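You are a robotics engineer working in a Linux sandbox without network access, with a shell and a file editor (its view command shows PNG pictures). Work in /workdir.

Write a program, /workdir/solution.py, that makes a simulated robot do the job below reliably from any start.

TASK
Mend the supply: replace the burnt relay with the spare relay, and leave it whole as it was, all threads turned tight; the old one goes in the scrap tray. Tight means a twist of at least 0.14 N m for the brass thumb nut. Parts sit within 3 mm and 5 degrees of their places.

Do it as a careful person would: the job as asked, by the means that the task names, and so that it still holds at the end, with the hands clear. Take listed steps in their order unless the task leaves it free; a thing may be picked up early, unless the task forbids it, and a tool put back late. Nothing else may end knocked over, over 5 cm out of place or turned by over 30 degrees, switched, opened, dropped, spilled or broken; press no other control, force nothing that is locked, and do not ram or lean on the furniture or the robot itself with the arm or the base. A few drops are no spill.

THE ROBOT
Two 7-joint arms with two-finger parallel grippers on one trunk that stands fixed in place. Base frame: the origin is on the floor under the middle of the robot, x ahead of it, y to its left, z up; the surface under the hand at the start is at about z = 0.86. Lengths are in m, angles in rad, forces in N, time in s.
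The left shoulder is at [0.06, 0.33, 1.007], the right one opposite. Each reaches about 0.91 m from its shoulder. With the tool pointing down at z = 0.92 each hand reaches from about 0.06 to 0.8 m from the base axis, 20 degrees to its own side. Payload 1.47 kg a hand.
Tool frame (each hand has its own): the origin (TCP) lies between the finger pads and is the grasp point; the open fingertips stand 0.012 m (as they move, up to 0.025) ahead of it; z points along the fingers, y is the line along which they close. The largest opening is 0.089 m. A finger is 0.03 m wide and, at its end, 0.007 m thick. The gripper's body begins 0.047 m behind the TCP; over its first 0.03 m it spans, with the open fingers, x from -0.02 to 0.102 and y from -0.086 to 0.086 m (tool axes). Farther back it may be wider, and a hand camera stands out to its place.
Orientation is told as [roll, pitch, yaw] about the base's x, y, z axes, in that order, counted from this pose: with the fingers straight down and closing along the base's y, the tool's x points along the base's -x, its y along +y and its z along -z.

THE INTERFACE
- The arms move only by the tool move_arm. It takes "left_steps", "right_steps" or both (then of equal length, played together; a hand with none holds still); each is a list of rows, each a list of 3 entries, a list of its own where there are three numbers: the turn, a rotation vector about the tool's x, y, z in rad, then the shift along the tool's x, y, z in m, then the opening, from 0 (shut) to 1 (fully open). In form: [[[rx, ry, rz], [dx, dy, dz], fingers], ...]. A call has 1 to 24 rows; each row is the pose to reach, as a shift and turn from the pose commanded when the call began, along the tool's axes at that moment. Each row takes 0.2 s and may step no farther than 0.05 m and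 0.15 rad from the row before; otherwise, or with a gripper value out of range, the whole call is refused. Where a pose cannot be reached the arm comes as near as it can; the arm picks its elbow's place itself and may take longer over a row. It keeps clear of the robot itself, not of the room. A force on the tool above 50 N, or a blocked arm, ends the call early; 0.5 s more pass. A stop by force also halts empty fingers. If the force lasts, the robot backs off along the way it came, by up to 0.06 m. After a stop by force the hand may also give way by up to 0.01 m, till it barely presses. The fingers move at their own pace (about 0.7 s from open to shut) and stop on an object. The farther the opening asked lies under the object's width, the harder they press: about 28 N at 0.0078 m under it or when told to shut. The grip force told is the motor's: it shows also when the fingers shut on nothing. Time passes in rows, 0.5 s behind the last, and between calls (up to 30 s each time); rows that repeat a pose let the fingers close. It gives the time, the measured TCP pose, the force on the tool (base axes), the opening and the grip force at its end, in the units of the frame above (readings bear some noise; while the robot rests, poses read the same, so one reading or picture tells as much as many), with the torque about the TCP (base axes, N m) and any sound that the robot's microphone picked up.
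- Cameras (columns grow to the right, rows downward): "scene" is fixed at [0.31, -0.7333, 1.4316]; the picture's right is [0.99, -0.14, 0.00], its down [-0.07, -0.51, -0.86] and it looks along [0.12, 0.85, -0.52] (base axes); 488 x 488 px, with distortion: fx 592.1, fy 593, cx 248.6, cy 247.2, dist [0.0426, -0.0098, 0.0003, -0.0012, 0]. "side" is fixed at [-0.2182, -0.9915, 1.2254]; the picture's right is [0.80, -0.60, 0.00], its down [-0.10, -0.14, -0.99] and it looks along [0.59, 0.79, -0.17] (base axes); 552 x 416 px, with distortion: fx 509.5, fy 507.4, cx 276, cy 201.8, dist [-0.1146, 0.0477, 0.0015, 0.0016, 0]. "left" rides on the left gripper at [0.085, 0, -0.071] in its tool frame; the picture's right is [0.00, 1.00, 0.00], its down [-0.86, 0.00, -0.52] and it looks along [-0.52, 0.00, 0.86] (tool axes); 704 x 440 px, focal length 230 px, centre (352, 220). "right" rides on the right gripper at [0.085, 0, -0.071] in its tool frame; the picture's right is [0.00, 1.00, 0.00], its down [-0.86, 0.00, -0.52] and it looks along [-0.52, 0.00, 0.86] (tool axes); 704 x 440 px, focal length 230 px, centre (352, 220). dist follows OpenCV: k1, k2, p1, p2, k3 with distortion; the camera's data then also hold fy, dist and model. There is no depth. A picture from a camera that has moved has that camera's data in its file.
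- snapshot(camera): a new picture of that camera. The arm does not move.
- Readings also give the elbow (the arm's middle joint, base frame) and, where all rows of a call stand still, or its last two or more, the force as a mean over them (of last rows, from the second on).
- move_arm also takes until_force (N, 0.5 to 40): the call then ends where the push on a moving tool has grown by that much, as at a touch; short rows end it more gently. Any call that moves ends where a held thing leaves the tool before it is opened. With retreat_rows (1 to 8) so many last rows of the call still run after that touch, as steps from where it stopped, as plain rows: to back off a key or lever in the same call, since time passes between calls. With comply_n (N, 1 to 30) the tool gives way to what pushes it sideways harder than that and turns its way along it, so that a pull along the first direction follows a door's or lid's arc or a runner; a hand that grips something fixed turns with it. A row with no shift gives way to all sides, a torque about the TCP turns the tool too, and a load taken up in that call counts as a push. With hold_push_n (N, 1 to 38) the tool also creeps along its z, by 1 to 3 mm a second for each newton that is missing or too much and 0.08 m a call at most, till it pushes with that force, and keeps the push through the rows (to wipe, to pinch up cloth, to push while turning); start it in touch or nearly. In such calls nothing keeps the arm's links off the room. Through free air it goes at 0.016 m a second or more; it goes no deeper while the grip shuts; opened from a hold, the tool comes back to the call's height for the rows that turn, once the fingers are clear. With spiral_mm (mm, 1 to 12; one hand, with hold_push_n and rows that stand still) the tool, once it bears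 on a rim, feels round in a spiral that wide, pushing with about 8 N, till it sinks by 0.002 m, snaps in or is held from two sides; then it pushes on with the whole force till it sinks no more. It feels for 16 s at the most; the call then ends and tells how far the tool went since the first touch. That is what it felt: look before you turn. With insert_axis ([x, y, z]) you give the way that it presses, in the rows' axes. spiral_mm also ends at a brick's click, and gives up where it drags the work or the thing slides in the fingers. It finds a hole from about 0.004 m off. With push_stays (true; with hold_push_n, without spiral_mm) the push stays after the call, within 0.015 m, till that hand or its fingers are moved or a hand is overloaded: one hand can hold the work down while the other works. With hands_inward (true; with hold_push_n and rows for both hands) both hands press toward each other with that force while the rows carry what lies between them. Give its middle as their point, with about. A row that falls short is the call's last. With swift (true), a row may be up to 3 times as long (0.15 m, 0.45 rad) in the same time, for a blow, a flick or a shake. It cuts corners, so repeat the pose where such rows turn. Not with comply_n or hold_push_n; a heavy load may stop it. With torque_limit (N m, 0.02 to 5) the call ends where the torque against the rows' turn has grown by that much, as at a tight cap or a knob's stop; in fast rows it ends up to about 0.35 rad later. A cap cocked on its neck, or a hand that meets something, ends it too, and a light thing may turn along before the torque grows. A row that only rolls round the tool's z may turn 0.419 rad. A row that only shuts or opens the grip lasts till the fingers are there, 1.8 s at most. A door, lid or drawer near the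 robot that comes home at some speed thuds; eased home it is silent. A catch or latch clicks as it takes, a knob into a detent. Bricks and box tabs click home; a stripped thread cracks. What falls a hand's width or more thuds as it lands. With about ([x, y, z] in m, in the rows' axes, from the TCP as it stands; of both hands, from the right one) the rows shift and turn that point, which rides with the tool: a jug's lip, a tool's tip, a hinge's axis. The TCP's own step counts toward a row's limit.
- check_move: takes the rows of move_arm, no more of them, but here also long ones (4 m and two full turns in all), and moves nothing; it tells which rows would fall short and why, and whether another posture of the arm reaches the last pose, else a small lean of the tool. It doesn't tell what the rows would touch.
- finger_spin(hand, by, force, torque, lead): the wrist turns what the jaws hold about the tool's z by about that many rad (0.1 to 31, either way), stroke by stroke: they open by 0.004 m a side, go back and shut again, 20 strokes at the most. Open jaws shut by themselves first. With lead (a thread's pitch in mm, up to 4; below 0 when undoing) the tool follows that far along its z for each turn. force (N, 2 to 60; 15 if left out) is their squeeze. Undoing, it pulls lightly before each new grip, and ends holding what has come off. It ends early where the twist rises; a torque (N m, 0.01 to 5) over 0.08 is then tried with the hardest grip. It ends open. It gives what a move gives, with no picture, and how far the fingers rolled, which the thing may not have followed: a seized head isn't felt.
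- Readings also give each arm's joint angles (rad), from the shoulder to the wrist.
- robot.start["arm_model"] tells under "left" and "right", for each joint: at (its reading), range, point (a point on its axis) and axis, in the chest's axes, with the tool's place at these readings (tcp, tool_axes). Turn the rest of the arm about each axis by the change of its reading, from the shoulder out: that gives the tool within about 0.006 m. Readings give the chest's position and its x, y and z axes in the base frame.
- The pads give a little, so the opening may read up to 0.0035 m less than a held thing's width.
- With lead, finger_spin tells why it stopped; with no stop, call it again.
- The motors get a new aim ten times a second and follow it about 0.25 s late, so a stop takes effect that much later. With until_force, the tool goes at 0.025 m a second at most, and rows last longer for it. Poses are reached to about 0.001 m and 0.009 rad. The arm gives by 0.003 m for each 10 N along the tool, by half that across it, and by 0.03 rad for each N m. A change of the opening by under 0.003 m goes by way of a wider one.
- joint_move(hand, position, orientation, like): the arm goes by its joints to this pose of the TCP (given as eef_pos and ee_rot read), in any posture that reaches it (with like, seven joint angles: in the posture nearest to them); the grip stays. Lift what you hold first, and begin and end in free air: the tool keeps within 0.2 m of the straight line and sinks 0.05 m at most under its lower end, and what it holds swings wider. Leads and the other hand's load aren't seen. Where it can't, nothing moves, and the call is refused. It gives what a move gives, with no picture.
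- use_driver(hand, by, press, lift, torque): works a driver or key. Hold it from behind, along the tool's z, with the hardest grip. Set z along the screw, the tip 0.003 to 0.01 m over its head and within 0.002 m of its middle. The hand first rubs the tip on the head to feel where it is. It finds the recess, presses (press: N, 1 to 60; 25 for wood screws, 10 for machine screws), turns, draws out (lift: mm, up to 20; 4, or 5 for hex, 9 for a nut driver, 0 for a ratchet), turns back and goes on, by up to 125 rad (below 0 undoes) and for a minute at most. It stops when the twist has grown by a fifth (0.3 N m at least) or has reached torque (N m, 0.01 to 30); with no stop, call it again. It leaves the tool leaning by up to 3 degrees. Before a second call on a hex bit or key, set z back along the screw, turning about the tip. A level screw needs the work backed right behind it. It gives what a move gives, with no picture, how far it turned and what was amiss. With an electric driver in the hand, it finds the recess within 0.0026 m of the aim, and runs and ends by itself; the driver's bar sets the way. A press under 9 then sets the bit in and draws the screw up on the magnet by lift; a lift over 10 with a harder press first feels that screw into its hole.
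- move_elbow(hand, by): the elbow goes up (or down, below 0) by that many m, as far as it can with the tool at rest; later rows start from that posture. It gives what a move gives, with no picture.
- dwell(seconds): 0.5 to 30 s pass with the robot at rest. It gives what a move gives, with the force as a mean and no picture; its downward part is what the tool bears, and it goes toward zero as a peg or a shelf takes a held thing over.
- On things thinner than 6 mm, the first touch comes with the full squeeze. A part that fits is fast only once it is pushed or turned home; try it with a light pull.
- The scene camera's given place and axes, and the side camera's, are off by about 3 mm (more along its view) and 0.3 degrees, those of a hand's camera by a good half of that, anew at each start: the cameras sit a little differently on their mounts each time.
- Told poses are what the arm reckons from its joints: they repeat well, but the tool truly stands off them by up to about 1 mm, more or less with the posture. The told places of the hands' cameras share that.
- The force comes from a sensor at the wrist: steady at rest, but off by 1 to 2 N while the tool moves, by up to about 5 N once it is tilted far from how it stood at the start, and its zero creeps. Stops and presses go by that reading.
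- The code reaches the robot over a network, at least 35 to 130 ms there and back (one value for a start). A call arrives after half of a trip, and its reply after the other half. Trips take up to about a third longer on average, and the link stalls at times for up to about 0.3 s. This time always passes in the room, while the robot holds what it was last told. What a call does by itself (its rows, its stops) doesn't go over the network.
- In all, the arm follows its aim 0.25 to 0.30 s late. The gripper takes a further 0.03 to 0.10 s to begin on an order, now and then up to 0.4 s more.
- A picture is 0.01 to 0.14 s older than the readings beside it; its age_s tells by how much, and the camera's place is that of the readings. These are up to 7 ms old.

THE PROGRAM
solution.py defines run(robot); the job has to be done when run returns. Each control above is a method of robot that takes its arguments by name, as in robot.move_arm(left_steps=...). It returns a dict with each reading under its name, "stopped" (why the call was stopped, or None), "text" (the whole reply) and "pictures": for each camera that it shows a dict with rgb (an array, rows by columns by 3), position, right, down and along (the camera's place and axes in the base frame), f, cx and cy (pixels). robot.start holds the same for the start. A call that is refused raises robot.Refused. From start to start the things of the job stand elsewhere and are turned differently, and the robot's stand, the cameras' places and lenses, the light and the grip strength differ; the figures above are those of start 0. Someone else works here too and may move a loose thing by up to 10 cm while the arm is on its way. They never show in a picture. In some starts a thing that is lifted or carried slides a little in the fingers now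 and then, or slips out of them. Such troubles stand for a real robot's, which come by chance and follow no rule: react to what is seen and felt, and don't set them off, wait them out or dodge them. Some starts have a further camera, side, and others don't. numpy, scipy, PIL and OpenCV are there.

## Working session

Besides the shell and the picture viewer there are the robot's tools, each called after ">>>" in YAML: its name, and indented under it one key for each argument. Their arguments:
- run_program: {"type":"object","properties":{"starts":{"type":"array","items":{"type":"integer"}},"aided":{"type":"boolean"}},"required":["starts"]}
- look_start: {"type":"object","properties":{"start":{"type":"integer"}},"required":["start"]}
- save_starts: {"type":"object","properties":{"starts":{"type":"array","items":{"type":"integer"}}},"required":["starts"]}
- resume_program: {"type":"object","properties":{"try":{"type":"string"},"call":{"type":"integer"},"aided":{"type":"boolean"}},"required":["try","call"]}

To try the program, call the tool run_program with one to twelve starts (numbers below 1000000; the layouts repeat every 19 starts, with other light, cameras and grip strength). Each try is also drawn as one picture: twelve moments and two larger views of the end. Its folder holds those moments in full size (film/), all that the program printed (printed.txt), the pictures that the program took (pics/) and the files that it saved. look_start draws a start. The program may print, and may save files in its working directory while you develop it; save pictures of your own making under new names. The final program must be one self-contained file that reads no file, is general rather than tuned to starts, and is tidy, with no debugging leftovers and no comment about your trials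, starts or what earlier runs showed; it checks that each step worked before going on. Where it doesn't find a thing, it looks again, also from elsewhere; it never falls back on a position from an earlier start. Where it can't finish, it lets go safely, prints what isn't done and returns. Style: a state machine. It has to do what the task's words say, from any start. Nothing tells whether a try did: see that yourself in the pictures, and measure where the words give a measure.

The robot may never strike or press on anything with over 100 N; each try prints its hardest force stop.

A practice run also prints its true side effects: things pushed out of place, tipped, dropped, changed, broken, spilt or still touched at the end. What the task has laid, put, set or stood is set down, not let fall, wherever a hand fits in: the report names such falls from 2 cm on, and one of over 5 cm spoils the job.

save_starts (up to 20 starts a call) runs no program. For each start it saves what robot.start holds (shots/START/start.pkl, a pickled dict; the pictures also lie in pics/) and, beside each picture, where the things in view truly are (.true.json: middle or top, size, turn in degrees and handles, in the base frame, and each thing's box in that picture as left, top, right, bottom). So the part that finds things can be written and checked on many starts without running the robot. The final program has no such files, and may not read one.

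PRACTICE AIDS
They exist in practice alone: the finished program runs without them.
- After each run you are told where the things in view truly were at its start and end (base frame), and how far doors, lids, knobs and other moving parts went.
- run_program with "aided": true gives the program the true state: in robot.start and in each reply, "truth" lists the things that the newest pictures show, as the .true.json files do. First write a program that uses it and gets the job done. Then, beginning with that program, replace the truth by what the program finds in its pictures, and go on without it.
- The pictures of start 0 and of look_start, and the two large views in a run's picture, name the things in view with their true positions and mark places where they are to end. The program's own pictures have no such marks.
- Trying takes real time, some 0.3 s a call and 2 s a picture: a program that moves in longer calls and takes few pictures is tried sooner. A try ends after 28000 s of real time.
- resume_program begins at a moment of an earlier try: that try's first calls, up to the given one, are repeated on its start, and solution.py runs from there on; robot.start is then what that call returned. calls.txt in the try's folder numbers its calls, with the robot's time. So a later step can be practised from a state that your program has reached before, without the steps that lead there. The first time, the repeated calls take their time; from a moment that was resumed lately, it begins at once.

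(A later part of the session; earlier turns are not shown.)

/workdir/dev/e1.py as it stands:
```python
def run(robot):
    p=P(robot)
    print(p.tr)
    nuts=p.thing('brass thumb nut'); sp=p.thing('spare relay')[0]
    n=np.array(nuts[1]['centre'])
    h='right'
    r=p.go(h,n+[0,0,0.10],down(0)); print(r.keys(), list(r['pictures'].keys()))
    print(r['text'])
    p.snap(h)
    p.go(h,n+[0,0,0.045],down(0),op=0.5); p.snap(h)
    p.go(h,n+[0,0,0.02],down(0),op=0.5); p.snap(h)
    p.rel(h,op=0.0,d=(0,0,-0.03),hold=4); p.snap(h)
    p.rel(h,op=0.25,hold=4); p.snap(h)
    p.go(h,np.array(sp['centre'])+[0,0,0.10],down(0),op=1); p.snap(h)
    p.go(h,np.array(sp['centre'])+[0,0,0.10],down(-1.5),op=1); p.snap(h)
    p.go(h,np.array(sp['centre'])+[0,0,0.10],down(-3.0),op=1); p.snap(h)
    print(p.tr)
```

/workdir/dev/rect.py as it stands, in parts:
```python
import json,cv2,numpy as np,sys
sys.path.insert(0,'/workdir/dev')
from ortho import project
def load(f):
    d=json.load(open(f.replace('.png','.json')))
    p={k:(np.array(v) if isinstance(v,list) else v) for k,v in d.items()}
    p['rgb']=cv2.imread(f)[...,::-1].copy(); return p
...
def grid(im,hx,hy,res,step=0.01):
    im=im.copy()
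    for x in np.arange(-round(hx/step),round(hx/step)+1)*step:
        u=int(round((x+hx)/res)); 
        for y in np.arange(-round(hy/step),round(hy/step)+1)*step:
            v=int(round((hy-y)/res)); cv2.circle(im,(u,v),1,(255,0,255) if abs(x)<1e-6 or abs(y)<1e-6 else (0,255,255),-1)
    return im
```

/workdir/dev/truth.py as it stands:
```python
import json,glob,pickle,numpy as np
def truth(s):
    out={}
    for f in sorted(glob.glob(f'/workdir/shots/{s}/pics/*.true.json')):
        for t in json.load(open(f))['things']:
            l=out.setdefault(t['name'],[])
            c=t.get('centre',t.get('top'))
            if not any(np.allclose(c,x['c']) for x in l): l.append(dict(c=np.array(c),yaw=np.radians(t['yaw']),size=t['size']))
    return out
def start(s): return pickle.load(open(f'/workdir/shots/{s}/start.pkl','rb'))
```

View /workdir/v/a.png

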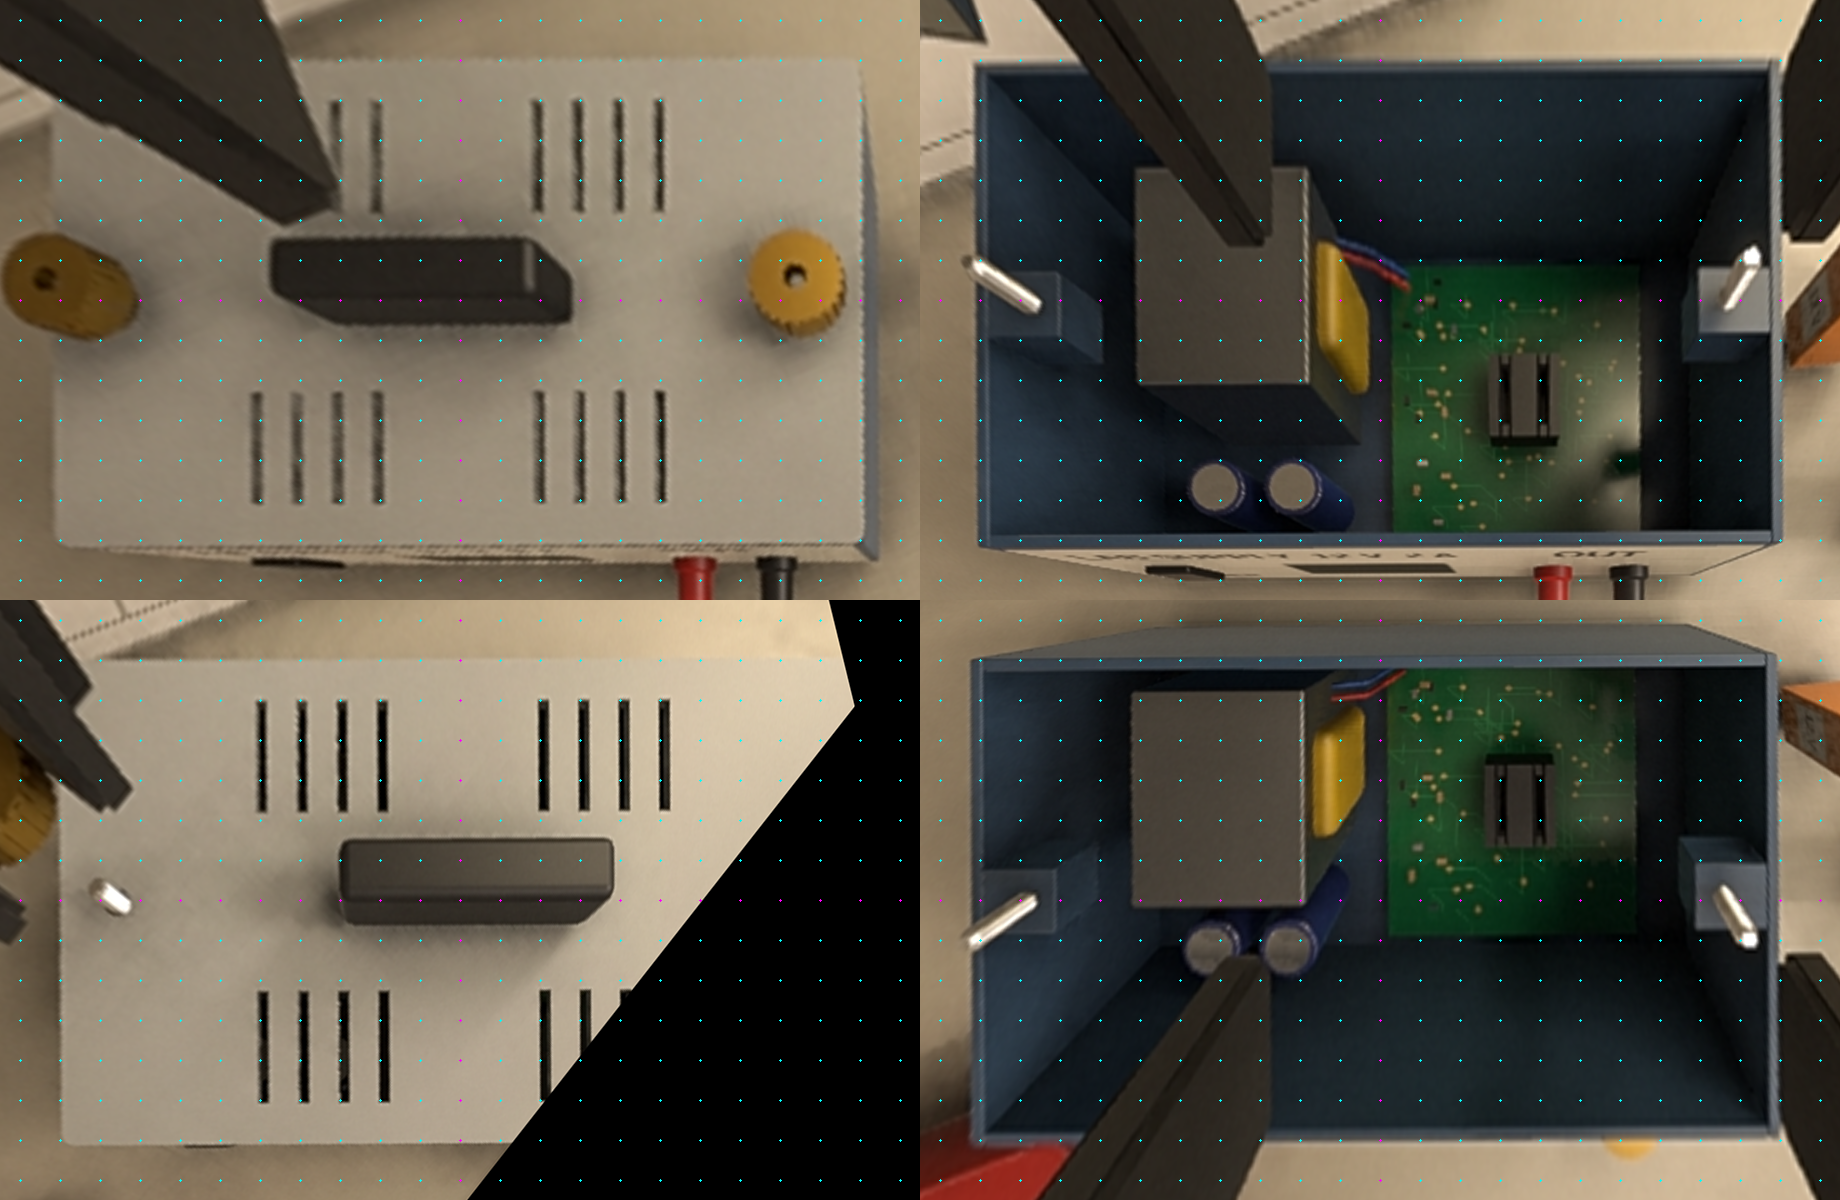

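```bash
mkdir -p /workdir/src; cd /workdir; cat > src/a_base.py <<'EOF'
"""Replace the burnt relay of a bench supply with the spare one.

The job runs as a state machine over what is known of the parts (see Job).  Each
part is found by fitting a model of its edges to the pictures.  It is looked at
again just before it is gripped or set down, and every step is checked by sight
or touch before the next one begins.
"""
import math
from collections import Counter, namedtuple

import cv2
import numpy as np
from scipy import ndimage
from scipy.optimize import least_squares
from scipy.spatial.transform import Rotation

# ---------------------------------------------------------------------- sizes
# Lengths are in metres.  A part's frame has its origin in the middle of its
# underside, with z up and x along the supply's long side.

BENCH = 0.86                        # height of the bench top
CASE = (0.200, 0.120, 0.064)
WALL = 0.003
COVER = (0.200, 0.120, 0.003)
HANDLE = (0.060, 0.014, 0.020)
STUD_X, STUD_TOP = 0.086, 0.077     # the studs, in the case's frame
SOCKET_X, SOCKET_SEAT = 0.036, 0.0137   # a relay that is plugged in, likewise
RELAY = (0.021, 0.028, 0.0415)      # with its pins
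PINS = 0.0065
NUT_RADIUS, NUT_HEIGHT = 0.011, 0.013
PITCH = 0.0008
TRAY = (0.130, 0.100, 0.030)
TRAY_FLOOR = 0.004

HANDS = ("right", "left")
SHOULDER = {"right": np.array([0.06, -0.33, 1.007]), "left": np.array([0.06, 0.33, 1.007])}
FULL_OPENING = 0.0888
DOWN = np.diag([-1.0, 1.0, -1.0, 1.0])      # the tool's axes at zero roll, pitch and yaw


# ---------------------------------------------------------------------- poses

def pose(position=(0, 0, 0), turn=(0, 0, 0)):
    """A 4 x 4 pose from a position and a rotation vector."""
    matrix = np.eye(4)
    matrix[:3, :3] = Rotation.from_rotvec(turn).as_matrix()
    matrix[:3, 3] = position
    return matrix


def level(x, y, z, yaw=0.0):
    return pose((x, y, z), (0, 0, yaw))


def shifted(matrix, x=0.0, y=0.0, z=0.0):
    """The pose moved along the base's axes."""
    return pose((x, y, z)) @ matrix


def at_height(matrix, z):
    return shifted(matrix, z=z - matrix[2, 3])


def inverse(matrix):
    return np.linalg.inv(matrix)


def carry(matrix, points):
    """Points of a frame, told in the frame that holds it."""
    return np.asarray(points, float) @ matrix[:3, :3].T + matrix[:3, 3]


def turn_of(matrix):
    return Rotation.from_matrix(matrix[:3, :3]).as_rotvec()


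def yaw_of(matrix):
    return math.atan2(-matrix[0, 1], matrix[1, 1])


def tilt_of(matrix):
    return math.acos(min(1.0, abs(matrix[2, 2])))


def wrap(angle, period=2 * math.pi):
    return (angle + period / 2) % period - period / 2


def apart(a, b):
    """The level distance between two poses."""
    return float(np.linalg.norm(a[:2, 3] - b[:2, 3]))


def corners(low, high):
    return np.array([(x, y, z) for x in (low[0], high[0]) for y in (low[1], high[1])
                     for z in (low[2], high[2])])


def fingertip_lead(opening):
    """How far the fingertips stand ahead of the TCP; the fingers swing on links."""
    return math.sqrt(0.055 ** 2 - (opening / 2 - 0.0089) ** 2) - 0.030

EOF
cat > src/b_view.py <<'EOF'

# ------------------------------------------------------------------- pictures

class View:
    """A picture with its camera.  Its colours are scaled so that the bench is white."""

    def __init__(self, picture, mount=None, opening=None, tool=None):
        axes = np.column_stack([picture[key] for key in ("right", "down", "along")])
        self.told = pose(picture["position"], Rotation.from_matrix(axes).as_rotvec())
        self.camera = self.told if mount is None else self.told @ mount
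        self.focal = np.array([picture["f"], picture.get("fy", picture["f"])])
        self.centre = np.array([picture["cx"], picture["cy"]]) - 0.5
        self.distortion = picture.get("dist")
        self.tool = tool
        rgb = np.asarray(picture["rgb"], np.float32) / 255
        self.clear = np.ones(rgb.shape[:2], np.uint8)
        if tool is not None:
            self._mask_gripper(opening)
        self.rgb = cv2.GaussianBlur(rgb / self._bench_colour(rgb), (0, 0), 0.6)

    def _mask_gripper(self, opening):
        tip, inner = fingertip_lead(opening), opening / 2
        for side in (-1, 1):
            pad = corners((-0.016, inner - 0.001, tip + 0.001), (0.016, inner + 0.008, tip - 0.04))
            heel = corners((-0.016, inner + 0.005, tip - 0.035), (0.016, inner + 0.017, tip - 0.04))
            joint = corners((-0.018, inner + 0.003, tip - 0.037), (0.018, inner + 0.037, tip - 0.064))
            root = corners((-0.018, 0.012, -0.075), (0.018, 0.064, -0.085))
            for hull in (np.vstack([pad, heel]), np.vstack([joint, root])):
                outline = self.project(carry(self.tool, hull * (1, side, 1)))
                outline = cv2.convexHull(np.round(outline).astype(np.int32))
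                cv2.fillConvexPoly(self.clear, outline, 0)
        self.clear[int(0.88 * len(self.clear)):] = 0
        self.clear = cv2.erode(self.clear, np.ones((3, 3), np.uint8))

    def _bench_colour(self, rgb):
        """The commonest bright colour where the bench should be."""
        x, y = np.meshgrid(np.arange(0.35, 0.75, 0.006), np.arange(-0.5, 0.35, 0.006))
        pixels = self.project(np.stack([x.ravel(), y.ravel(), np.full(x.size, BENCH)], -1))
        pixels = pixels[self.sees(pixels)]
        colours = sample(rgb, pixels) if len(pixels) > 300 else rgb[self.clear > 0]
        brightness = colours.sum(1)
        colours = colours[brightness >= 0.6 * np.percentile(brightness, 85)]
        return np.maximum(np.median(colours, 0), 0.05).astype(np.float32)

    def project(self, points, camera=None):
        """Pixels of points; those behind the camera come to lie far outside the picture."""
        local = carry(inverse(self.camera if camera is None else camera), points)
        ahead = local[..., 2:] > 1e-3
        plane = np.where(ahead, local[..., :2] / np.where(ahead, local[..., 2:], 1.0), 9.0)
        plane = np.clip(plane, -9.0, 9.0)
        if self.distortion is not None:
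            k1, k2, p1, p2, k3 = self.distortion
            x, y = plane[..., 0], plane[..., 1]
            r2 = x * x + y * y
            gain = 1 + r2 * (k1 + r2 * (k2 + r2 * k3))
            bent = np.stack([x * gain + 2 * p1 * x * y + p2 * (r2 + 2 * x * x),
                             y * gain + 2 * p2 * x * y + p1 * (r2 + 2 * y * y)], -1)
            plane = np.where(r2[..., None] < 1.0, bent, 9.0)
        return plane * self.focal + self.centre

    def sees(self, pixels):
        rows, columns = self.clear.shape
        u, v = np.round(pixels[..., 0]).astype(int), np.round(pixels[..., 1]).astype(int)
        inside = (u >= 2) & (u < columns - 2) & (v >= 2) & (v < rows - 2)
        return inside & (self.clear[np.clip(v, 0, rows - 1), np.clip(u, 0, columns - 1)] > 0)

    def from_above(self, grid, z):
        """The picture laid onto a level plane, and where on it the picture holds."""
        pixels = self.project(np.dstack([grid.points, np.full(grid.shape, z)])).astype(np.float32)
        return cv2.remap(self.rgb, pixels, None, cv2.INTER_LINEAR), self.sees(pixels)

    def pixel_size(self, point):
        return float(np.linalg.norm(point - self.camera[:3, 3]) / self.focal[0])


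class Grid:
    """Square cells over a level rectangle; rows run along x and columns along y."""

    def __init__(self, low, high, step):
        self.low, self.step = np.array(low, float), step
        axes = [np.arange(a, b, step) for a, b in zip(low, high)]
        self.points = np.stack(np.meshgrid(*axes, indexing="ij"), -1)
        self.shape = self.points.shape[:2]

    def read(self, values, points):
        """The values of the cells at these points, and zero outside the grid."""
        cells = (np.moveaxis(np.asarray(points)[..., :2] - self.low, -1, 0)) / self.step
        return ndimage.map_coordinates(values.astype(np.float32), cells, order=1)


def sample(image, pixels):
    """The colours at any array of pixels, interpolated."""
    where = [pixels[..., 1], pixels[..., 0]]
    return np.stack([ndimage.map_coordinates(image[..., k], where, order=1, mode="nearest")
                     for k in range(image.shape[2])], -1)

EOF
cat > dev/common.py <<'EOF'
import glob,json,pickle,sys,os,time
for _f in sorted(glob.glob('/workdir/src/[a-d]_*.py')): exec(compile(open(_f).read(),_f,'exec'))
sys.path.insert(0,'/workdir/dev')
from truth import truth,start
CAM=np.eye(4); CAM[:3,:3]=np.array([[0,1,0],[-0.8561,0,-0.5168],[-0.5168,0,0.8561]]).T; CAM[:3,3]=(0.0851,0,-0.071)
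def loadpic(f):
    d=json.load(open(f.replace('.png','.json')))
    p={k:(np.array(v) if isinstance(v,list) else v) for k,v in d.items()}
    p['rgb']=cv2.imread(f)[...,::-1].copy(); return p
def mkview(p,opening=None,mount=None):
    if opening is None: return View(p)
    v=View(p); return View(p,mount,opening,v.told@inverse(CAM))
def fview(f,opening=0.0888,mount=None):
    if not f.startswith('/'): f='/workdir/runs/'+f
    return mkview(loadpic(f),opening if ('left' in f or 'right' in f) else None,mount)
def sviews(s):
    st=start(s); return {k:mkview(p,0.0888 if k in HANDS else None) for k,p in st['pictures'].items()}
def u8(rgb,g=170): return np.clip(rgb*g,0,255).astype(np.uint8)
def tile(ims,cols,out='/workdir/v/a.png'):
    h=max(i.shape[0] for i in ims); w=max(i.shape[1] for i in ims); rows=(len(ims)+cols-1)//cols
    W=np.zeros((h*rows,w*cols,3),np.uint8)
    for k,i in enumerate(ims): W[h*(k//cols):h*(k//cols)+i.shape[0],w*(k%cols):w*(k%cols)+i.shape[1]]=i
    cv2.imwrite(out,W[...,::-1])
EOF
python3 - <<'EOF'
exec(open('/workdir/dev/common.py').read())
ims=[]
for f,o in [('002_start0/pics/002_right.png',0.0888),('007_start0/pics/114_right.png',0.0444),('007_start0/pics/131_right.png',0.028),('006_start0/pics/067_right.png',0.022),('006_start0/pics/102_right.png',0.014),('008_start0/pics/179_right.png',0.028)]:
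    v=fview(f,o); im=u8(v.rgb**0.6); c,_=cv2.findContours(1-v.clear,cv2.RETR_LIST,cv2.CHAIN_APPROX_NONE); cv2.drawContours(im,c,-1,(0,255,0),1); ims.append(cv2.resize(im[170:,60:-60],None,fx=1.6,fy=1.6))
tile(ims,2)
EOF
```

```text
(no output)
```

View /workdir/v/a.png

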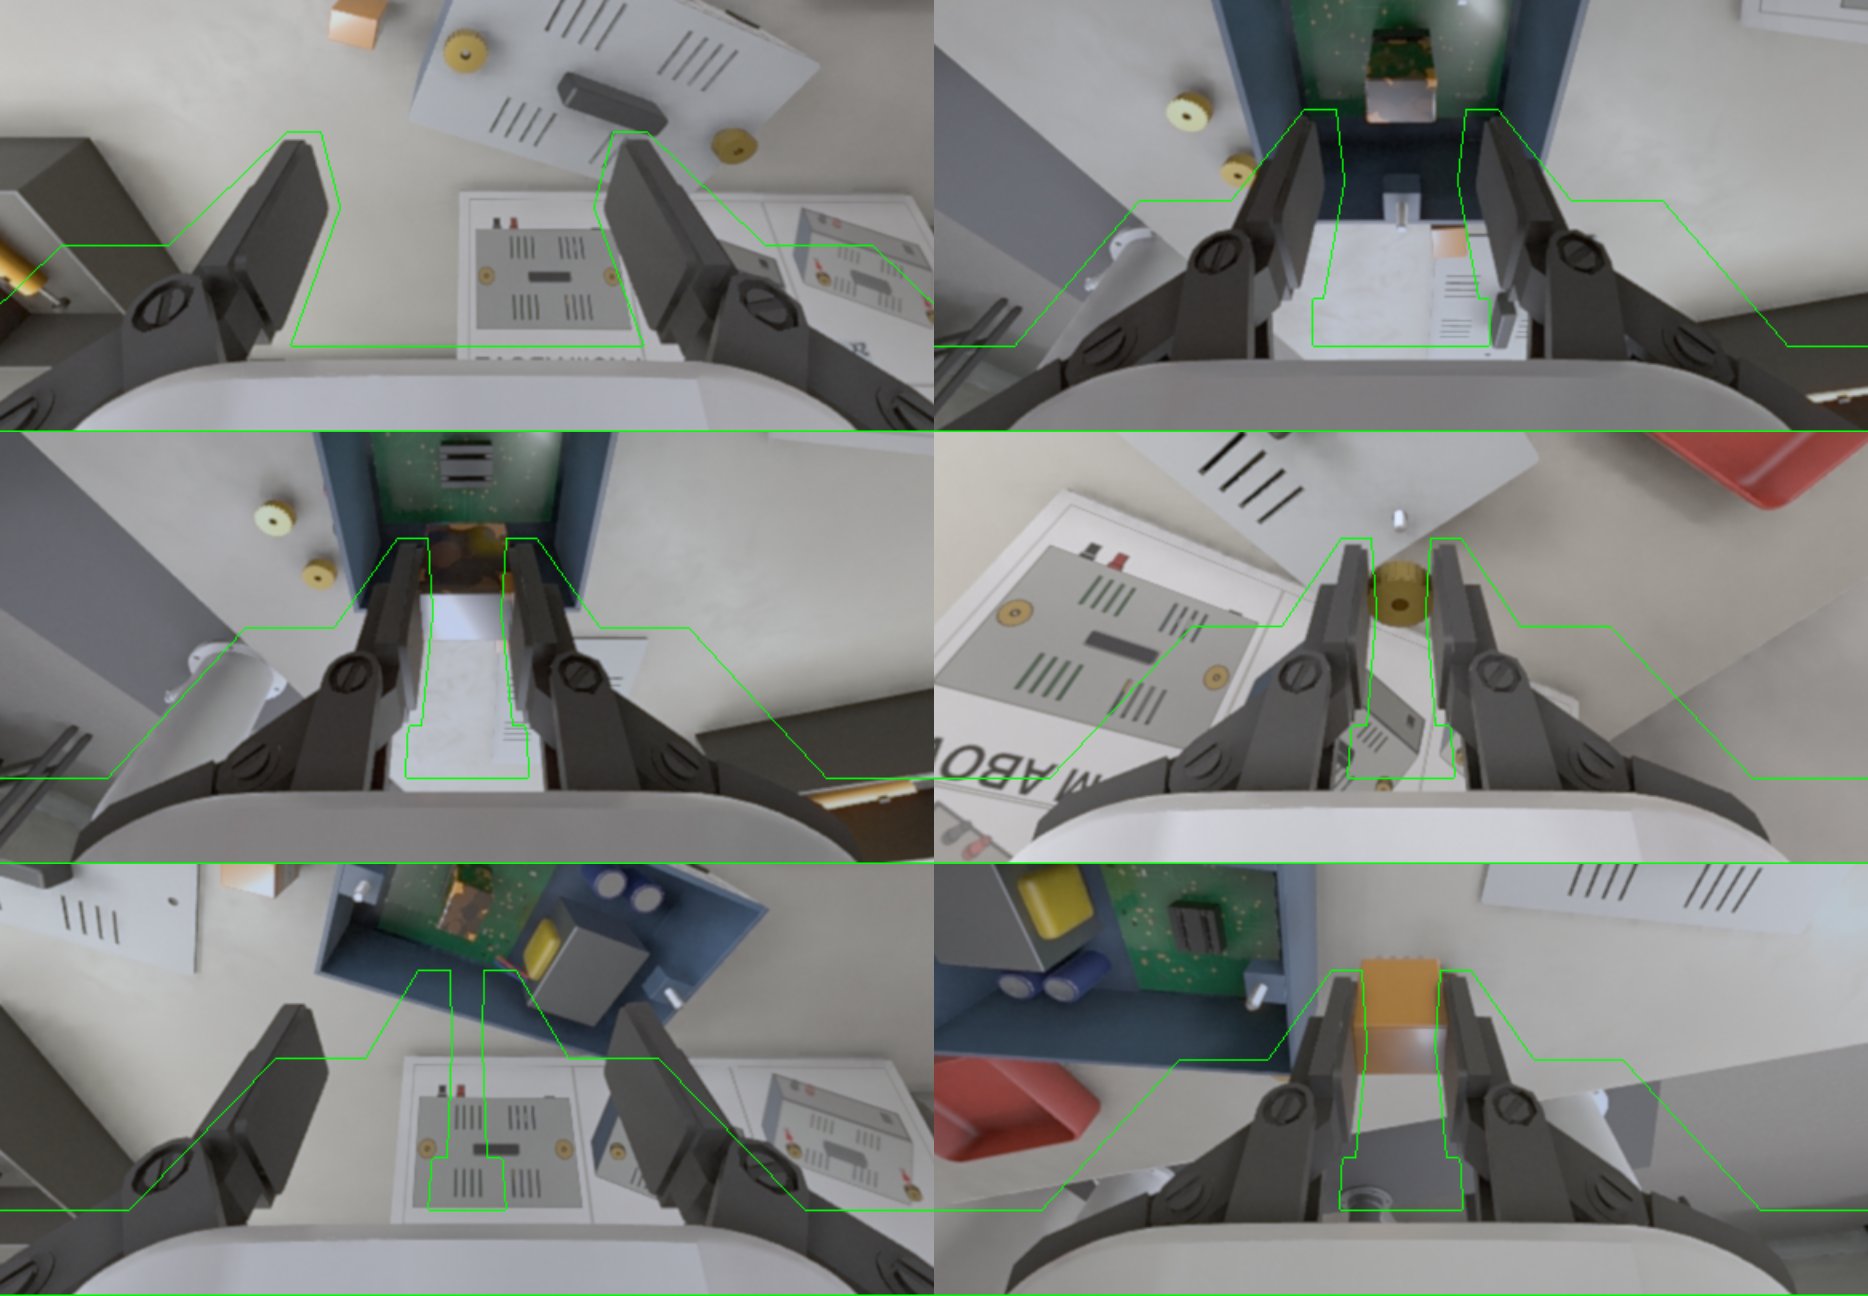

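```bash
cd /workdir; python3 - <<'EOF'
import re
s=open('src/b_view.py').read()
s=s.replace("(0.018, inner + 0.037, tip - 0.064))","(0.018, inner + 0.023, tip - 0.064))").replace("(0.018, 0.064, -0.085))","(0.018, 0.056, -0.085))")
open('src/b_view.py','w').write(s)
EOF
cat > src/c_shape.py <<'EOF'

# ---------------------------------------------------------------- edge models

# How the colour changes from a part's edge outward.
BRIGHTER = np.array([0.58, 0.58, 0.58])
BLUER = np.array([-0.65, -0.15, 0.80])
GREENER = np.array([-0.40, 0.80, 0.40])
UP = np.array([0.0, 0.0, 1.0])

# A point on an edge: its tangent, the normals of the two faces that meet there, the way
# out of the part, the change of colour that way, and its weight where both faces show.
Edge = namedtuple("Edge", "point tangent face_a face_b outward tone crease")
Fit = namedtuple("Fit", "pose support seen")


def rectangle(size, x=0.0, y=0.0):
    return np.array([(1, -1), (1, 1), (-1, 1), (-1, -1)]) * size[:2] / 2 + (x, y)


def circle(radius, count):
    angles = np.arange(count) * 2 * math.pi / count
    return radius * np.stack([np.cos(angles), np.sin(angles)], -1)


def spread(start, end, spacing):
    count = max(1, round(float(np.linalg.norm(end - start)) / spacing))
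    return [start + (end - start) * (k + 1) / (count + 1) for k in range(count)]


def ring(outline, z, spacing, tone, crease=0.0, facing=UP):
    """The edges round a level face: counter-clockwise for a solid, clockwise for a hole."""
    outline = np.column_stack([outline, np.full(len(outline), z)])
    edges = []
    for start, end in zip(outline, np.roll(outline, -1, 0)):
        tangent = (end - start) / np.linalg.norm(end - start)
        side = np.cross(tangent, UP)
        edges += [Edge(point, tangent, facing, side, side, tone, crease)
                  for point in spread(start, end, spacing)]
    return edges


def prism(outline, low, high, spacing, tone):
    edges = ring(outline, high, spacing, tone) + ring(outline, low, spacing, tone, facing=-UP)
    sides = [edge.outward for edge in ring(outline, low, 1.0, tone)]
    for k, corner in enumerate(outline):
        edges += [Edge(point, UP, sides[k - 1], sides[k], sides[k - 1] + sides[k], tone, 0.0)
                  for point in spread(np.append(corner, low), np.append(corner, high), spacing)]
    return edges


class Shape:
    """The edges of a part, and a block on it that may hide some of them."""

    def __init__(self, edges, block=None):
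        self.edges = Edge(*map(np.array, zip(*edges)))
        self.block = block
        self.radius = float(np.linalg.norm(self.edges.point[:, :2], axis=1).max())

    def outline(self, view, where):
        """The edges in sight: points, pixels, outward normals, tones and weights."""
        edges = self.edges
        sight = carry(inverse(where), view.camera[:3, 3]) - edges.point
        front_a, front_b = ((face * sight).sum(1) > 0 for face in (edges.face_a, edges.face_b))
        weight = np.where(front_a & front_b, edges.crease, 1.0 * (front_a | front_b))
        if self.block is not None:
            ends = (self.block[:, None] - edges.point) / np.where(sight == 0, 1e-9, sight)
            enter, leave = ends.min(0).max(1), ends.max(0).min(1)
            weight[(enter < leave) & (enter > 0)] = 0
        pixels, ahead, outside = (view.project(carry(where, edges.point + 1e-4 * step))
                                  for step in (0, edges.tangent, edges.outward))
        normals = (ahead - pixels)[:, ::-1] * (1, -1)
        normals *= np.sign((normals * (outside - pixels)).sum(1))[:, None]
        normals /= np.linalg.norm(normals, axis=1)[:, None] + 1e-12
        keep = (weight > 0) & view.sees(pixels) & view.sees(pixels + 1.5 * normals)
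        return edges.point[keep], pixels[keep], normals[keep], edges.tone[keep], weight[keep]

    def match(self, view, where, reach):
        """For each edge point the picture's own edge, within reach (pixels) across it."""
        points, pixels, normals, tones, weight = self.outline(view, where)
        steps = np.arange(-reach - 1.0, reach + 1.01, 0.5)
        across = pixels[:, None] + steps[:, None] * normals[:, None]
        along = (normals[:, ::-1] * (1, -1))[:, None]
        colours = sum(sample(view.rgb, across + k * along) for k in (-0.8, 0, 0.8)) / 3
        slope = ((colours[:, 2:] - colours[:, :-2]) * tones[:, None]).sum(2)
        slope /= colours.mean((1, 2))[:, None] + 0.25
        before, middle, after = slope[:, :-2], slope[:, 1:-1], slope[:, 2:]
        peaks = np.where((middle >= before) & (middle > after), middle, 0.0)
        best = np.argmax(peaks * np.exp(-0.5 * (steps[2:-2] / reach) ** 2), 1)
        before, middle, after, strength = (values[np.arange(len(best)), best]
                                           for values in (before, middle, after, peaks))
        fine = (after - before) / np.maximum(2 * middle - before - after, 1e-6) / 4
        offset = steps[2:-2][best] + np.clip(fine, -0.5, 0.5)
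        trust = np.clip((strength - 0.015) / 0.03, 0, 1)
        return points, pixels + offset[:, None] * normals, normals, weight, trust, offset

    def judge(self, view, where):
        """The share of the edges in sight that the picture bears out, and how many they are."""
        _, _, _, weight, trust, offset = self.match(view, where, 2.5)
        borne_out = weight * trust * np.clip(2 - np.abs(offset) / 0.8, 0, 1)
        return Fit(where, float(borne_out.sum() / (weight.sum() + 1e-9)), float(weight.sum()))

    def misfit(self, view, matches, where, camera=None):
        """The weighted distances (pixels) of the model's edges from their matches."""
        points, found, normals, weight, trust, _ = matches
        error = ((view.project(carry(where, points), camera) - found) * normals).sum(1)
        return np.sqrt(weight * trust * 0.5 * np.log1p(error * error / 0.5)) * np.sign(error)

    def fit(self, view, where, play):
        """Refine a pose.  play is how far it may be off, along and about the part's axes."""
        play, change = np.array(play, float), np.zeros(6)

        def moved(amount):
            return where @ pose(amount[:3] * play[:3], amount[3:] * play[3:])

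        for reach in (3.0, 2.0, 1.5):
            matches = self.match(view, moved(change), reach)
            change = least_squares(
                lambda amount: np.append(self.misfit(view, matches, moved(amount)), amount),
                change, method="lm", max_nfev=60).x
        return self.judge(view, moved(change))

    def search(self, view, where, radius, swing):
        """The best pose on a grid of level shifts (up to radius) and turns (up to swing)."""
        step = 1.3 * view.pixel_size(where[:3, 3])
        line = np.arange(-round(radius / step), round(radius / step) + 1) * step
        shifts = np.array([(x, y, 0) for x in line for y in line if math.hypot(x, y) <= radius + step])
        turns = math.ceil(swing / min(0.12, 1.3 * step / self.radius))
        slopes = [cv2.Sobel(view.rgb, cv2.CV_32F, 1 - k, k, scale=0.125) for k in (0, 1)]
        rows, columns = view.clear.shape
        best = (-np.inf, where)
        for turn in np.linspace(-swing, swing, 2 * turns + 1):
            turned = pose(where[:3, 3], (0, 0, turn)) @ pose(turn=turn_of(where))
            points, _, normals, tones, weight = self.outline(view, turned)
            pixels = np.round(view.project(carry(turned, points) + shifts[:, None])).astype(int)
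            u, v = np.clip(pixels[..., 0], 0, columns - 1), np.clip(pixels[..., 1], 0, rows - 1)
            slope = sum((slopes[k][v, u] * tones).sum(2) * normals[:, k] for k in (0, 1))
            score = (np.tanh(slope / 0.08) * view.clear[v, u]) @ weight / (weight.sum() + 5)
            k = int(np.argmax(score))
            if score[k] > best[0]:
                best = (score[k], shifted(turned, *shifts[k]))
        return best[1]


SLOTS = [rectangle(np.array([0.003, 0.028]), side * x, y)
         for side in (-1, 1) for x in (0.02, 0.03, 0.04, 0.05) for y in (-0.036, 0.036)]
COVER_SHAPE = Shape(
    [edge for slot in SLOTS for edge in ring(slot[::-1], COVER[2], 0.0056, -BRIGHTER, 0.3)],
    block=np.array([(-0.031, -0.008, COVER[2]), (0.031, 0.008, COVER[2] + HANDLE[2] + 0.001)]))
CASE_SHAPE = Shape(
    ring(rectangle(np.array(CASE)), CASE[2], 0.005, BRIGHTER)
    + ring(rectangle(np.array(CASE) - 2 * WALL)[::-1], CASE[2], 0.007, -BRIGHTER))
SPARE_SHAPE = Shape(prism(rectangle(np.array(RELAY) - 0.0004), PINS, RELAY[2], 0.003, BLUER))
BURNT_SHAPE = Shape(prism(rectangle(np.array(RELAY) - 0.0004), PINS, RELAY[2], 0.003, BRIGHTER))
NUT_SHAPE = Shape(
    prism(circle(NUT_RADIUS - 0.0002, 28), 0.0, NUT_HEIGHT, 0.003, BLUER)
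    + ring(circle(0.0028, 12)[::-1], NUT_HEIGHT, 0.003, -BRIGHTER, 1.0))
TRAY_SHAPE = Shape(ring(rectangle(np.array(TRAY)), TRAY[2], 0.006, GREENER))

ON_A_LEVEL = (0.01, 0.01, 1e-6, 1e-6, 1e-6, 0.2)     # play of a part that stands on something


def calibrate(views, cover):
    """Where a hand's camera truly sits, from pictures of the cover at several turns."""
    play = np.array([0.003] * 3 + [0.005] * 3 + [0.01, 0.01, 0.05])
    found = [COVER_SHAPE.fit(view, COVER_SHAPE.search(view, cover, 0.012, 0.06),
                             (0.01, 0.01, 0.01, 0.03, 0.03, 0.1)) for view in views]
    matches = [(view, COVER_SHAPE.match(view, fit.pose, 1.5))
               for view, fit in zip(views, found) if fit.support > 0.5 and fit.seen > 50]
    if len(matches) < 3:
        return None

    def unpack(amount):
        change = amount * play
        return pose(change[:3], change[3:6]), cover @ level(change[6], change[7], 0, change[8])

    def residuals(amount):
        mount, where = unpack(amount)
        return np.concatenate([COVER_SHAPE.misfit(view, match, where, view.told @ mount)
                               for view, match in matches] + [amount])

    return unpack(least_squares(residuals, np.zeros(9), method="lm").x)

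EOF
cat >> dev/common.py <<'EOF'
def draw(v,shape,where,scale=3,margin=25,g=0.7):
    pts,pix,nor,ton,w=shape.outline(v,where)
    allp=v.project(carry(where,shape.edges.point)); H,W=v.clear.shape
    l,t=np.clip(allp.min(0)-margin,0,[W-10,H-10]).astype(int); r,b=np.clip(allp.max(0)+margin,[l+10,t+10],[W,H]).astype(int)
    im=cv2.resize(u8(np.maximum(v.rgb[t:b,l:r],0)**g),None,fx=scale,fy=scale,interpolation=cv2.INTER_CUBIC)
    _,found,_,_,trust,off=shape.match(v,where,2.5)
    for p,f,tr,o in zip(pix,found,trust,off):
        q=((p-(l,t)+0.5)*scale-0.5); cv2.circle(im,tuple(np.round(q*8).astype(int)),9,(0,255,0) if tr>0.5 and abs(o)<1 else (255,0,0),-1,cv2.LINE_AA,3)
    return im
def show(T): return f"{T[0,3]:.4f} {T[1,3]:.4f} {T[2,3]:.4f} yaw {np.degrees(yaw_of(T)):.2f} tilt {np.degrees(tilt_of(T)):.2f}"
EOF
python3 - <<'EOF'
exec(open('/workdir/dev/common.py').read())
C=level(0.499,-0.075,0.924,np.radians(-112))
fs=[('002',.0888),('004',.044),('006',.044),('009',.022),('011',.022),('013',.0888),('016',.0888),('018',.0888)]
vs=[fview(f'002_start0/pics/{n}_right.png',o) for n,o in fs]
t=time.time()
for v in vs:
    f=COVER_SHAPE.fit(v,COVER_SHAPE.search(v,C,0.012,0.06),ON_A_LEVEL); print(show(f.pose),round(f.support,2),round(f.seen))
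print(time.time()-t)
m,c=calibrate([vs[k] for k in (0,1,5,6,7)],C); print(np.round(m[:3,3],4),np.round(turn_of(m),4),show(c))
np.save('/workdir/dev/m0.npy',m)
vs=[fview(f'002_start0/pics/{n}_right.png',o,m) for n,o in fs]
ims=[]
for v in vs:
    f=COVER_SHAPE.fit(v,COVER_SHAPE.search(v,C,0.012,0.06),ON_A_LEVEL); print(show(f.pose),round(f.support,2),round(f.seen))
    n=NUT_SHAPE.fit(v,NUT_SHAPE.search(v,f.pose@level(0.086,0,0.003),0.006,0),ON_A_LEVEL); print('    nut',show(inverse(f.pose)@n.pose),round(n.support,2),round(n.seen))
    r=SPARE_SHAPE.fit(v,SPARE_SHAPE.search(v,level(0.47,-0.222,0.86,0),0.008,1.57),ON_A_LEVEL); print('    spare',show(r.pose),round(r.support,2),round(r.seen))
    if len(ims)<3 or v is vs[6]: ims+=[draw(v,COVER_SHAPE,f.pose),draw(v,NUT_SHAPE,n.pose,6),draw(v,SPARE_SHAPE,r.pose,6)]
tile(ims,3)
EOF
```

```text
0.4984 -0.0743 0.9240 yaw -111.77 tilt 0.00 0.98 100
0.4985 -0.0742 0.9240 yaw -111.83 tilt 0.00 0.99 74
0.4987 -0.0737 0.9240 yaw -111.88 tilt 0.00 0.81 71
0.5006 -0.0768 0.9240 yaw -112.32 tilt 0.00 0.6 69
0.4959 -0.0792 0.9240 yaw -111.51 tilt 0.00 0.99 72
0.4963 -0.0785 0.9240 yaw -111.40 tilt 0.00 0.98 98
0.4960 -0.0780 0.9240 yaw -111.67 tilt 0.00 0.89 34
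0.4973 -0.0780 0.9240 yaw -111.89 tilt 0.00 0.91 97
0.5315897464752197
[-0.0016 -0.0004  0.0008] [ 0.0015 -0.0023  0.0066] 0.4983 -0.0770 0.9240 yaw -112.18 tilt 0.00
0.4983 -0.0769 0.9240 yaw -112.17 tilt 0.00 0.99 105
    nut 0.0862 0.0004 0.0030 yaw 16.10 tilt 0.00 0.72 48
    spare 0.4686 -0.2245 0.8600 yaw -17.48 tilt 0.00 0.78 56
0.4984 -0.0770 0.9240 yaw -112.18 tilt 0.00 1.0 74
    nut 0.0863 -0.0002 0.0030 yaw -6.25 tilt 0.00 0.69 48
    spare 0.4687 -0.2239 0.8600 yaw -18.03 tilt 0.00 0.72 56
0.4986 -0.0767 0.9240 yaw -112.23 tilt 0.00 1.0 74
    nut 0.0865 0.0001 0.0030 yaw -7.80 tilt 0.00 0.69 48
    spare 0.4688 -0.2240 0.8600 yaw -17.63 tilt 0.00 0.75 56
0.5047 -0.0713 0.9240 yaw -113.95 tilt 0.00 0.61 70
    nut 0.0793 0.0026 0.0030 yaw 0.00 tilt 0.00 0.34 31
    spare 0.4689 -0.2241 0.8600 yaw -17.89 tilt 0.00 0.75 56
0.4956 -0.0822 0.9240 yaw -112.13 tilt 0.00 1.0 69
    nut 0.0864 -0.0002 0.0030 yaw -2.72 tilt 0.00 0.6 35
    spare 0.4689 -0.2240 0.8600 yaw -15.65 tilt 0.00 0.69 56
0.4964 -0.0817 0.9240 yaw -112.06 tilt 0.00 0.99 96
    nut 0.0868 -0.0003 0.0030 yaw -5.55 tilt 0.00 0.67 48
    spare 0.4693 -0.2242 0.8600 yaw -14.95 tilt 0.00 0.88 56
0.4946 -0.0783 0.9240 yaw -112.14 tilt 0.00 0.92 34
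    nut 0.0861 -0.0002 0.0030 yaw -5.42 tilt 0.00 0.86 48
    spare 0.4675 -0.2199 0.8600 yaw -14.79 tilt 0.00 0.86 56
0.4983 -0.0770 0.9240 yaw -112.18 tilt 0.00 1.0 96
    nut 0.0862 0.0002 0.0030 yaw 6.56 tilt 0.00 0.71 48
    spare 0.4716 -0.2188 0.8600 yaw -15.70 tilt 0.00 0.7 56
```

View /workdir/v/a.png

```text
read_image /workdir/v/a.png failed: ret.returncode=1, ret.stderr=b'convert: the picture is 4122x1248 pixels; each side may be at most 4096\n'
```

```bash
cd /workdir; python3 - <<'EOF'
exec(open('/workdir/dev/common.py').read())
fs=[('143',.0444),('146',.0888),('151',.0888),('162',.0888),('165',.0888),('169',.0888)]
vs=[fview(f'007_start0/pics/{n}_right.png',o) for n,o in fs]
import itertools
best=max((COVER_SHAPE.fit(vs[4],COVER_SHAPE.search(vs[4],level(0.47,-0.37,0.86,np.radians(-112)),0.06,0.4),ON_A_LEVEL) for _ in [0]),key=lambda f:f.support)
print(show(best.pose),best.support); C=best.pose
for v in vs:
    f=COVER_SHAPE.fit(v,COVER_SHAPE.search(v,C,0.012,0.06),ON_A_LEVEL); print(show(f.pose),round(f.support,2),round(f.seen))
m,c=calibrate(vs,C); print(np.round(m[:3,3],4),np.round(turn_of(m),4),show(c))
np.save('/workdir/dev/m0.npy',m)
vs=[fview(f'007_start0/pics/{n}_right.png',o,m) for n,o in fs]
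ims=[]
for v in vs:
    f=COVER_SHAPE.fit(v,COVER_SHAPE.search(v,C,0.012,0.06),ON_A_LEVEL); print(show(f.pose),round(f.support,2),round(f.seen))
    n=CASE_SHAPE.fit(v,CASE_SHAPE.search(v,level(0.499,-0.075,0.86,np.radians(-112)),0.012,0.06),ON_A_LEVEL); print('    case',show(n.pose),round(n.support,2),round(n.seen))
    r=SPARE_SHAPE.fit(v,SPARE_SHAPE.search(v,level(0.47,-0.222,0.86,0),0.008,1.57),ON_A_LEVEL); print('    spare',show(r.pose),round(r.support,2),round(r.seen))
    if v in (vs[1],vs[2],vs[4]): ims+=[draw(v,COVER_SHAPE,f.pose,2)[:500,:640],draw(v,CASE_SHAPE,n.pose,1.4),draw(v,SPARE_SHAPE,r.pose,5,12)]
tile(ims,3)
EOF
```

```text
0.4700 -0.3807 0.8600 yaw -111.97 tilt 0.00 0.9901721924573078
0.4692 -0.3802 0.8600 yaw -112.01 tilt 0.00 1.0 90
0.4681 -0.3822 0.8600 yaw -112.15 tilt 0.00 1.0 110
0.4699 -0.3812 0.8600 yaw -111.97 tilt 0.00 1.0 33
0.4689 -0.3806 0.8600 yaw -112.04 tilt 0.00 1.0 117
0.4700 -0.3808 0.8600 yaw -111.97 tilt 0.00 0.99 119
0.4696 -0.3815 0.8600 yaw -112.03 tilt 0.00 1.0 39
[0.0003 0.0007 0.0013] [ 0.0014  0.0008 -0.0003] 0.4693 -0.3803 0.8600 yaw -112.00 tilt 0.00
0.4692 -0.3803 0.8600 yaw -111.93 tilt 0.00 1.0 90
    case 0.4999 -0.0718 0.8600 yaw -111.58 tilt 0.00 0.68 56
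    spare 0.4706 -0.2216 0.8600 yaw -16.49 tilt 0.00 0.87 56
0.4692 -0.3803 0.8600 yaw -112.04 tilt 0.00 1.0 110
    case 0.4955 -0.0731 0.8600 yaw -111.58 tilt 0.00 0.87 94
    spare 0.4706 -0.2215 0.8600 yaw -15.75 tilt 0.00 0.9 51
0.4692 -0.3805 0.8600 yaw -112.04 tilt 0.00 1.0 33
    case 0.4991 -0.0745 0.8600 yaw -111.60 tilt 0.00 0.89 92
    spare 0.4708 -0.2214 0.8600 yaw -18.01 tilt 0.00 0.97 56
0.4693 -0.3803 0.8600 yaw -112.01 tilt 0.00 1.0 117
    case 0.4998 -0.0721 0.8600 yaw -111.59 tilt 0.00 0.96 46
    spare 0.4702 -0.2219 0.8600 yaw -16.79 tilt 0.00 0.94 56
0.4693 -0.3803 0.8600 yaw -111.99 tilt 0.00 1.0 119
    case 0.5004 -0.0750 0.8600 yaw -112.50 tilt 0.00 0.74 53
    spare 0.4705 -0.2216 0.8600 yaw -16.19 tilt 0.00 1.0 56
0.4695 -0.3802 0.8600 yaw -112.00 tilt 0.00 1.0 37
    case 0.4991 -0.0746 0.8600 yaw -111.62 tilt 0.00 0.83 53
    spare 0.4705 -0.2216 0.8600 yaw -16.12 tilt 0.00 1.0 56
```

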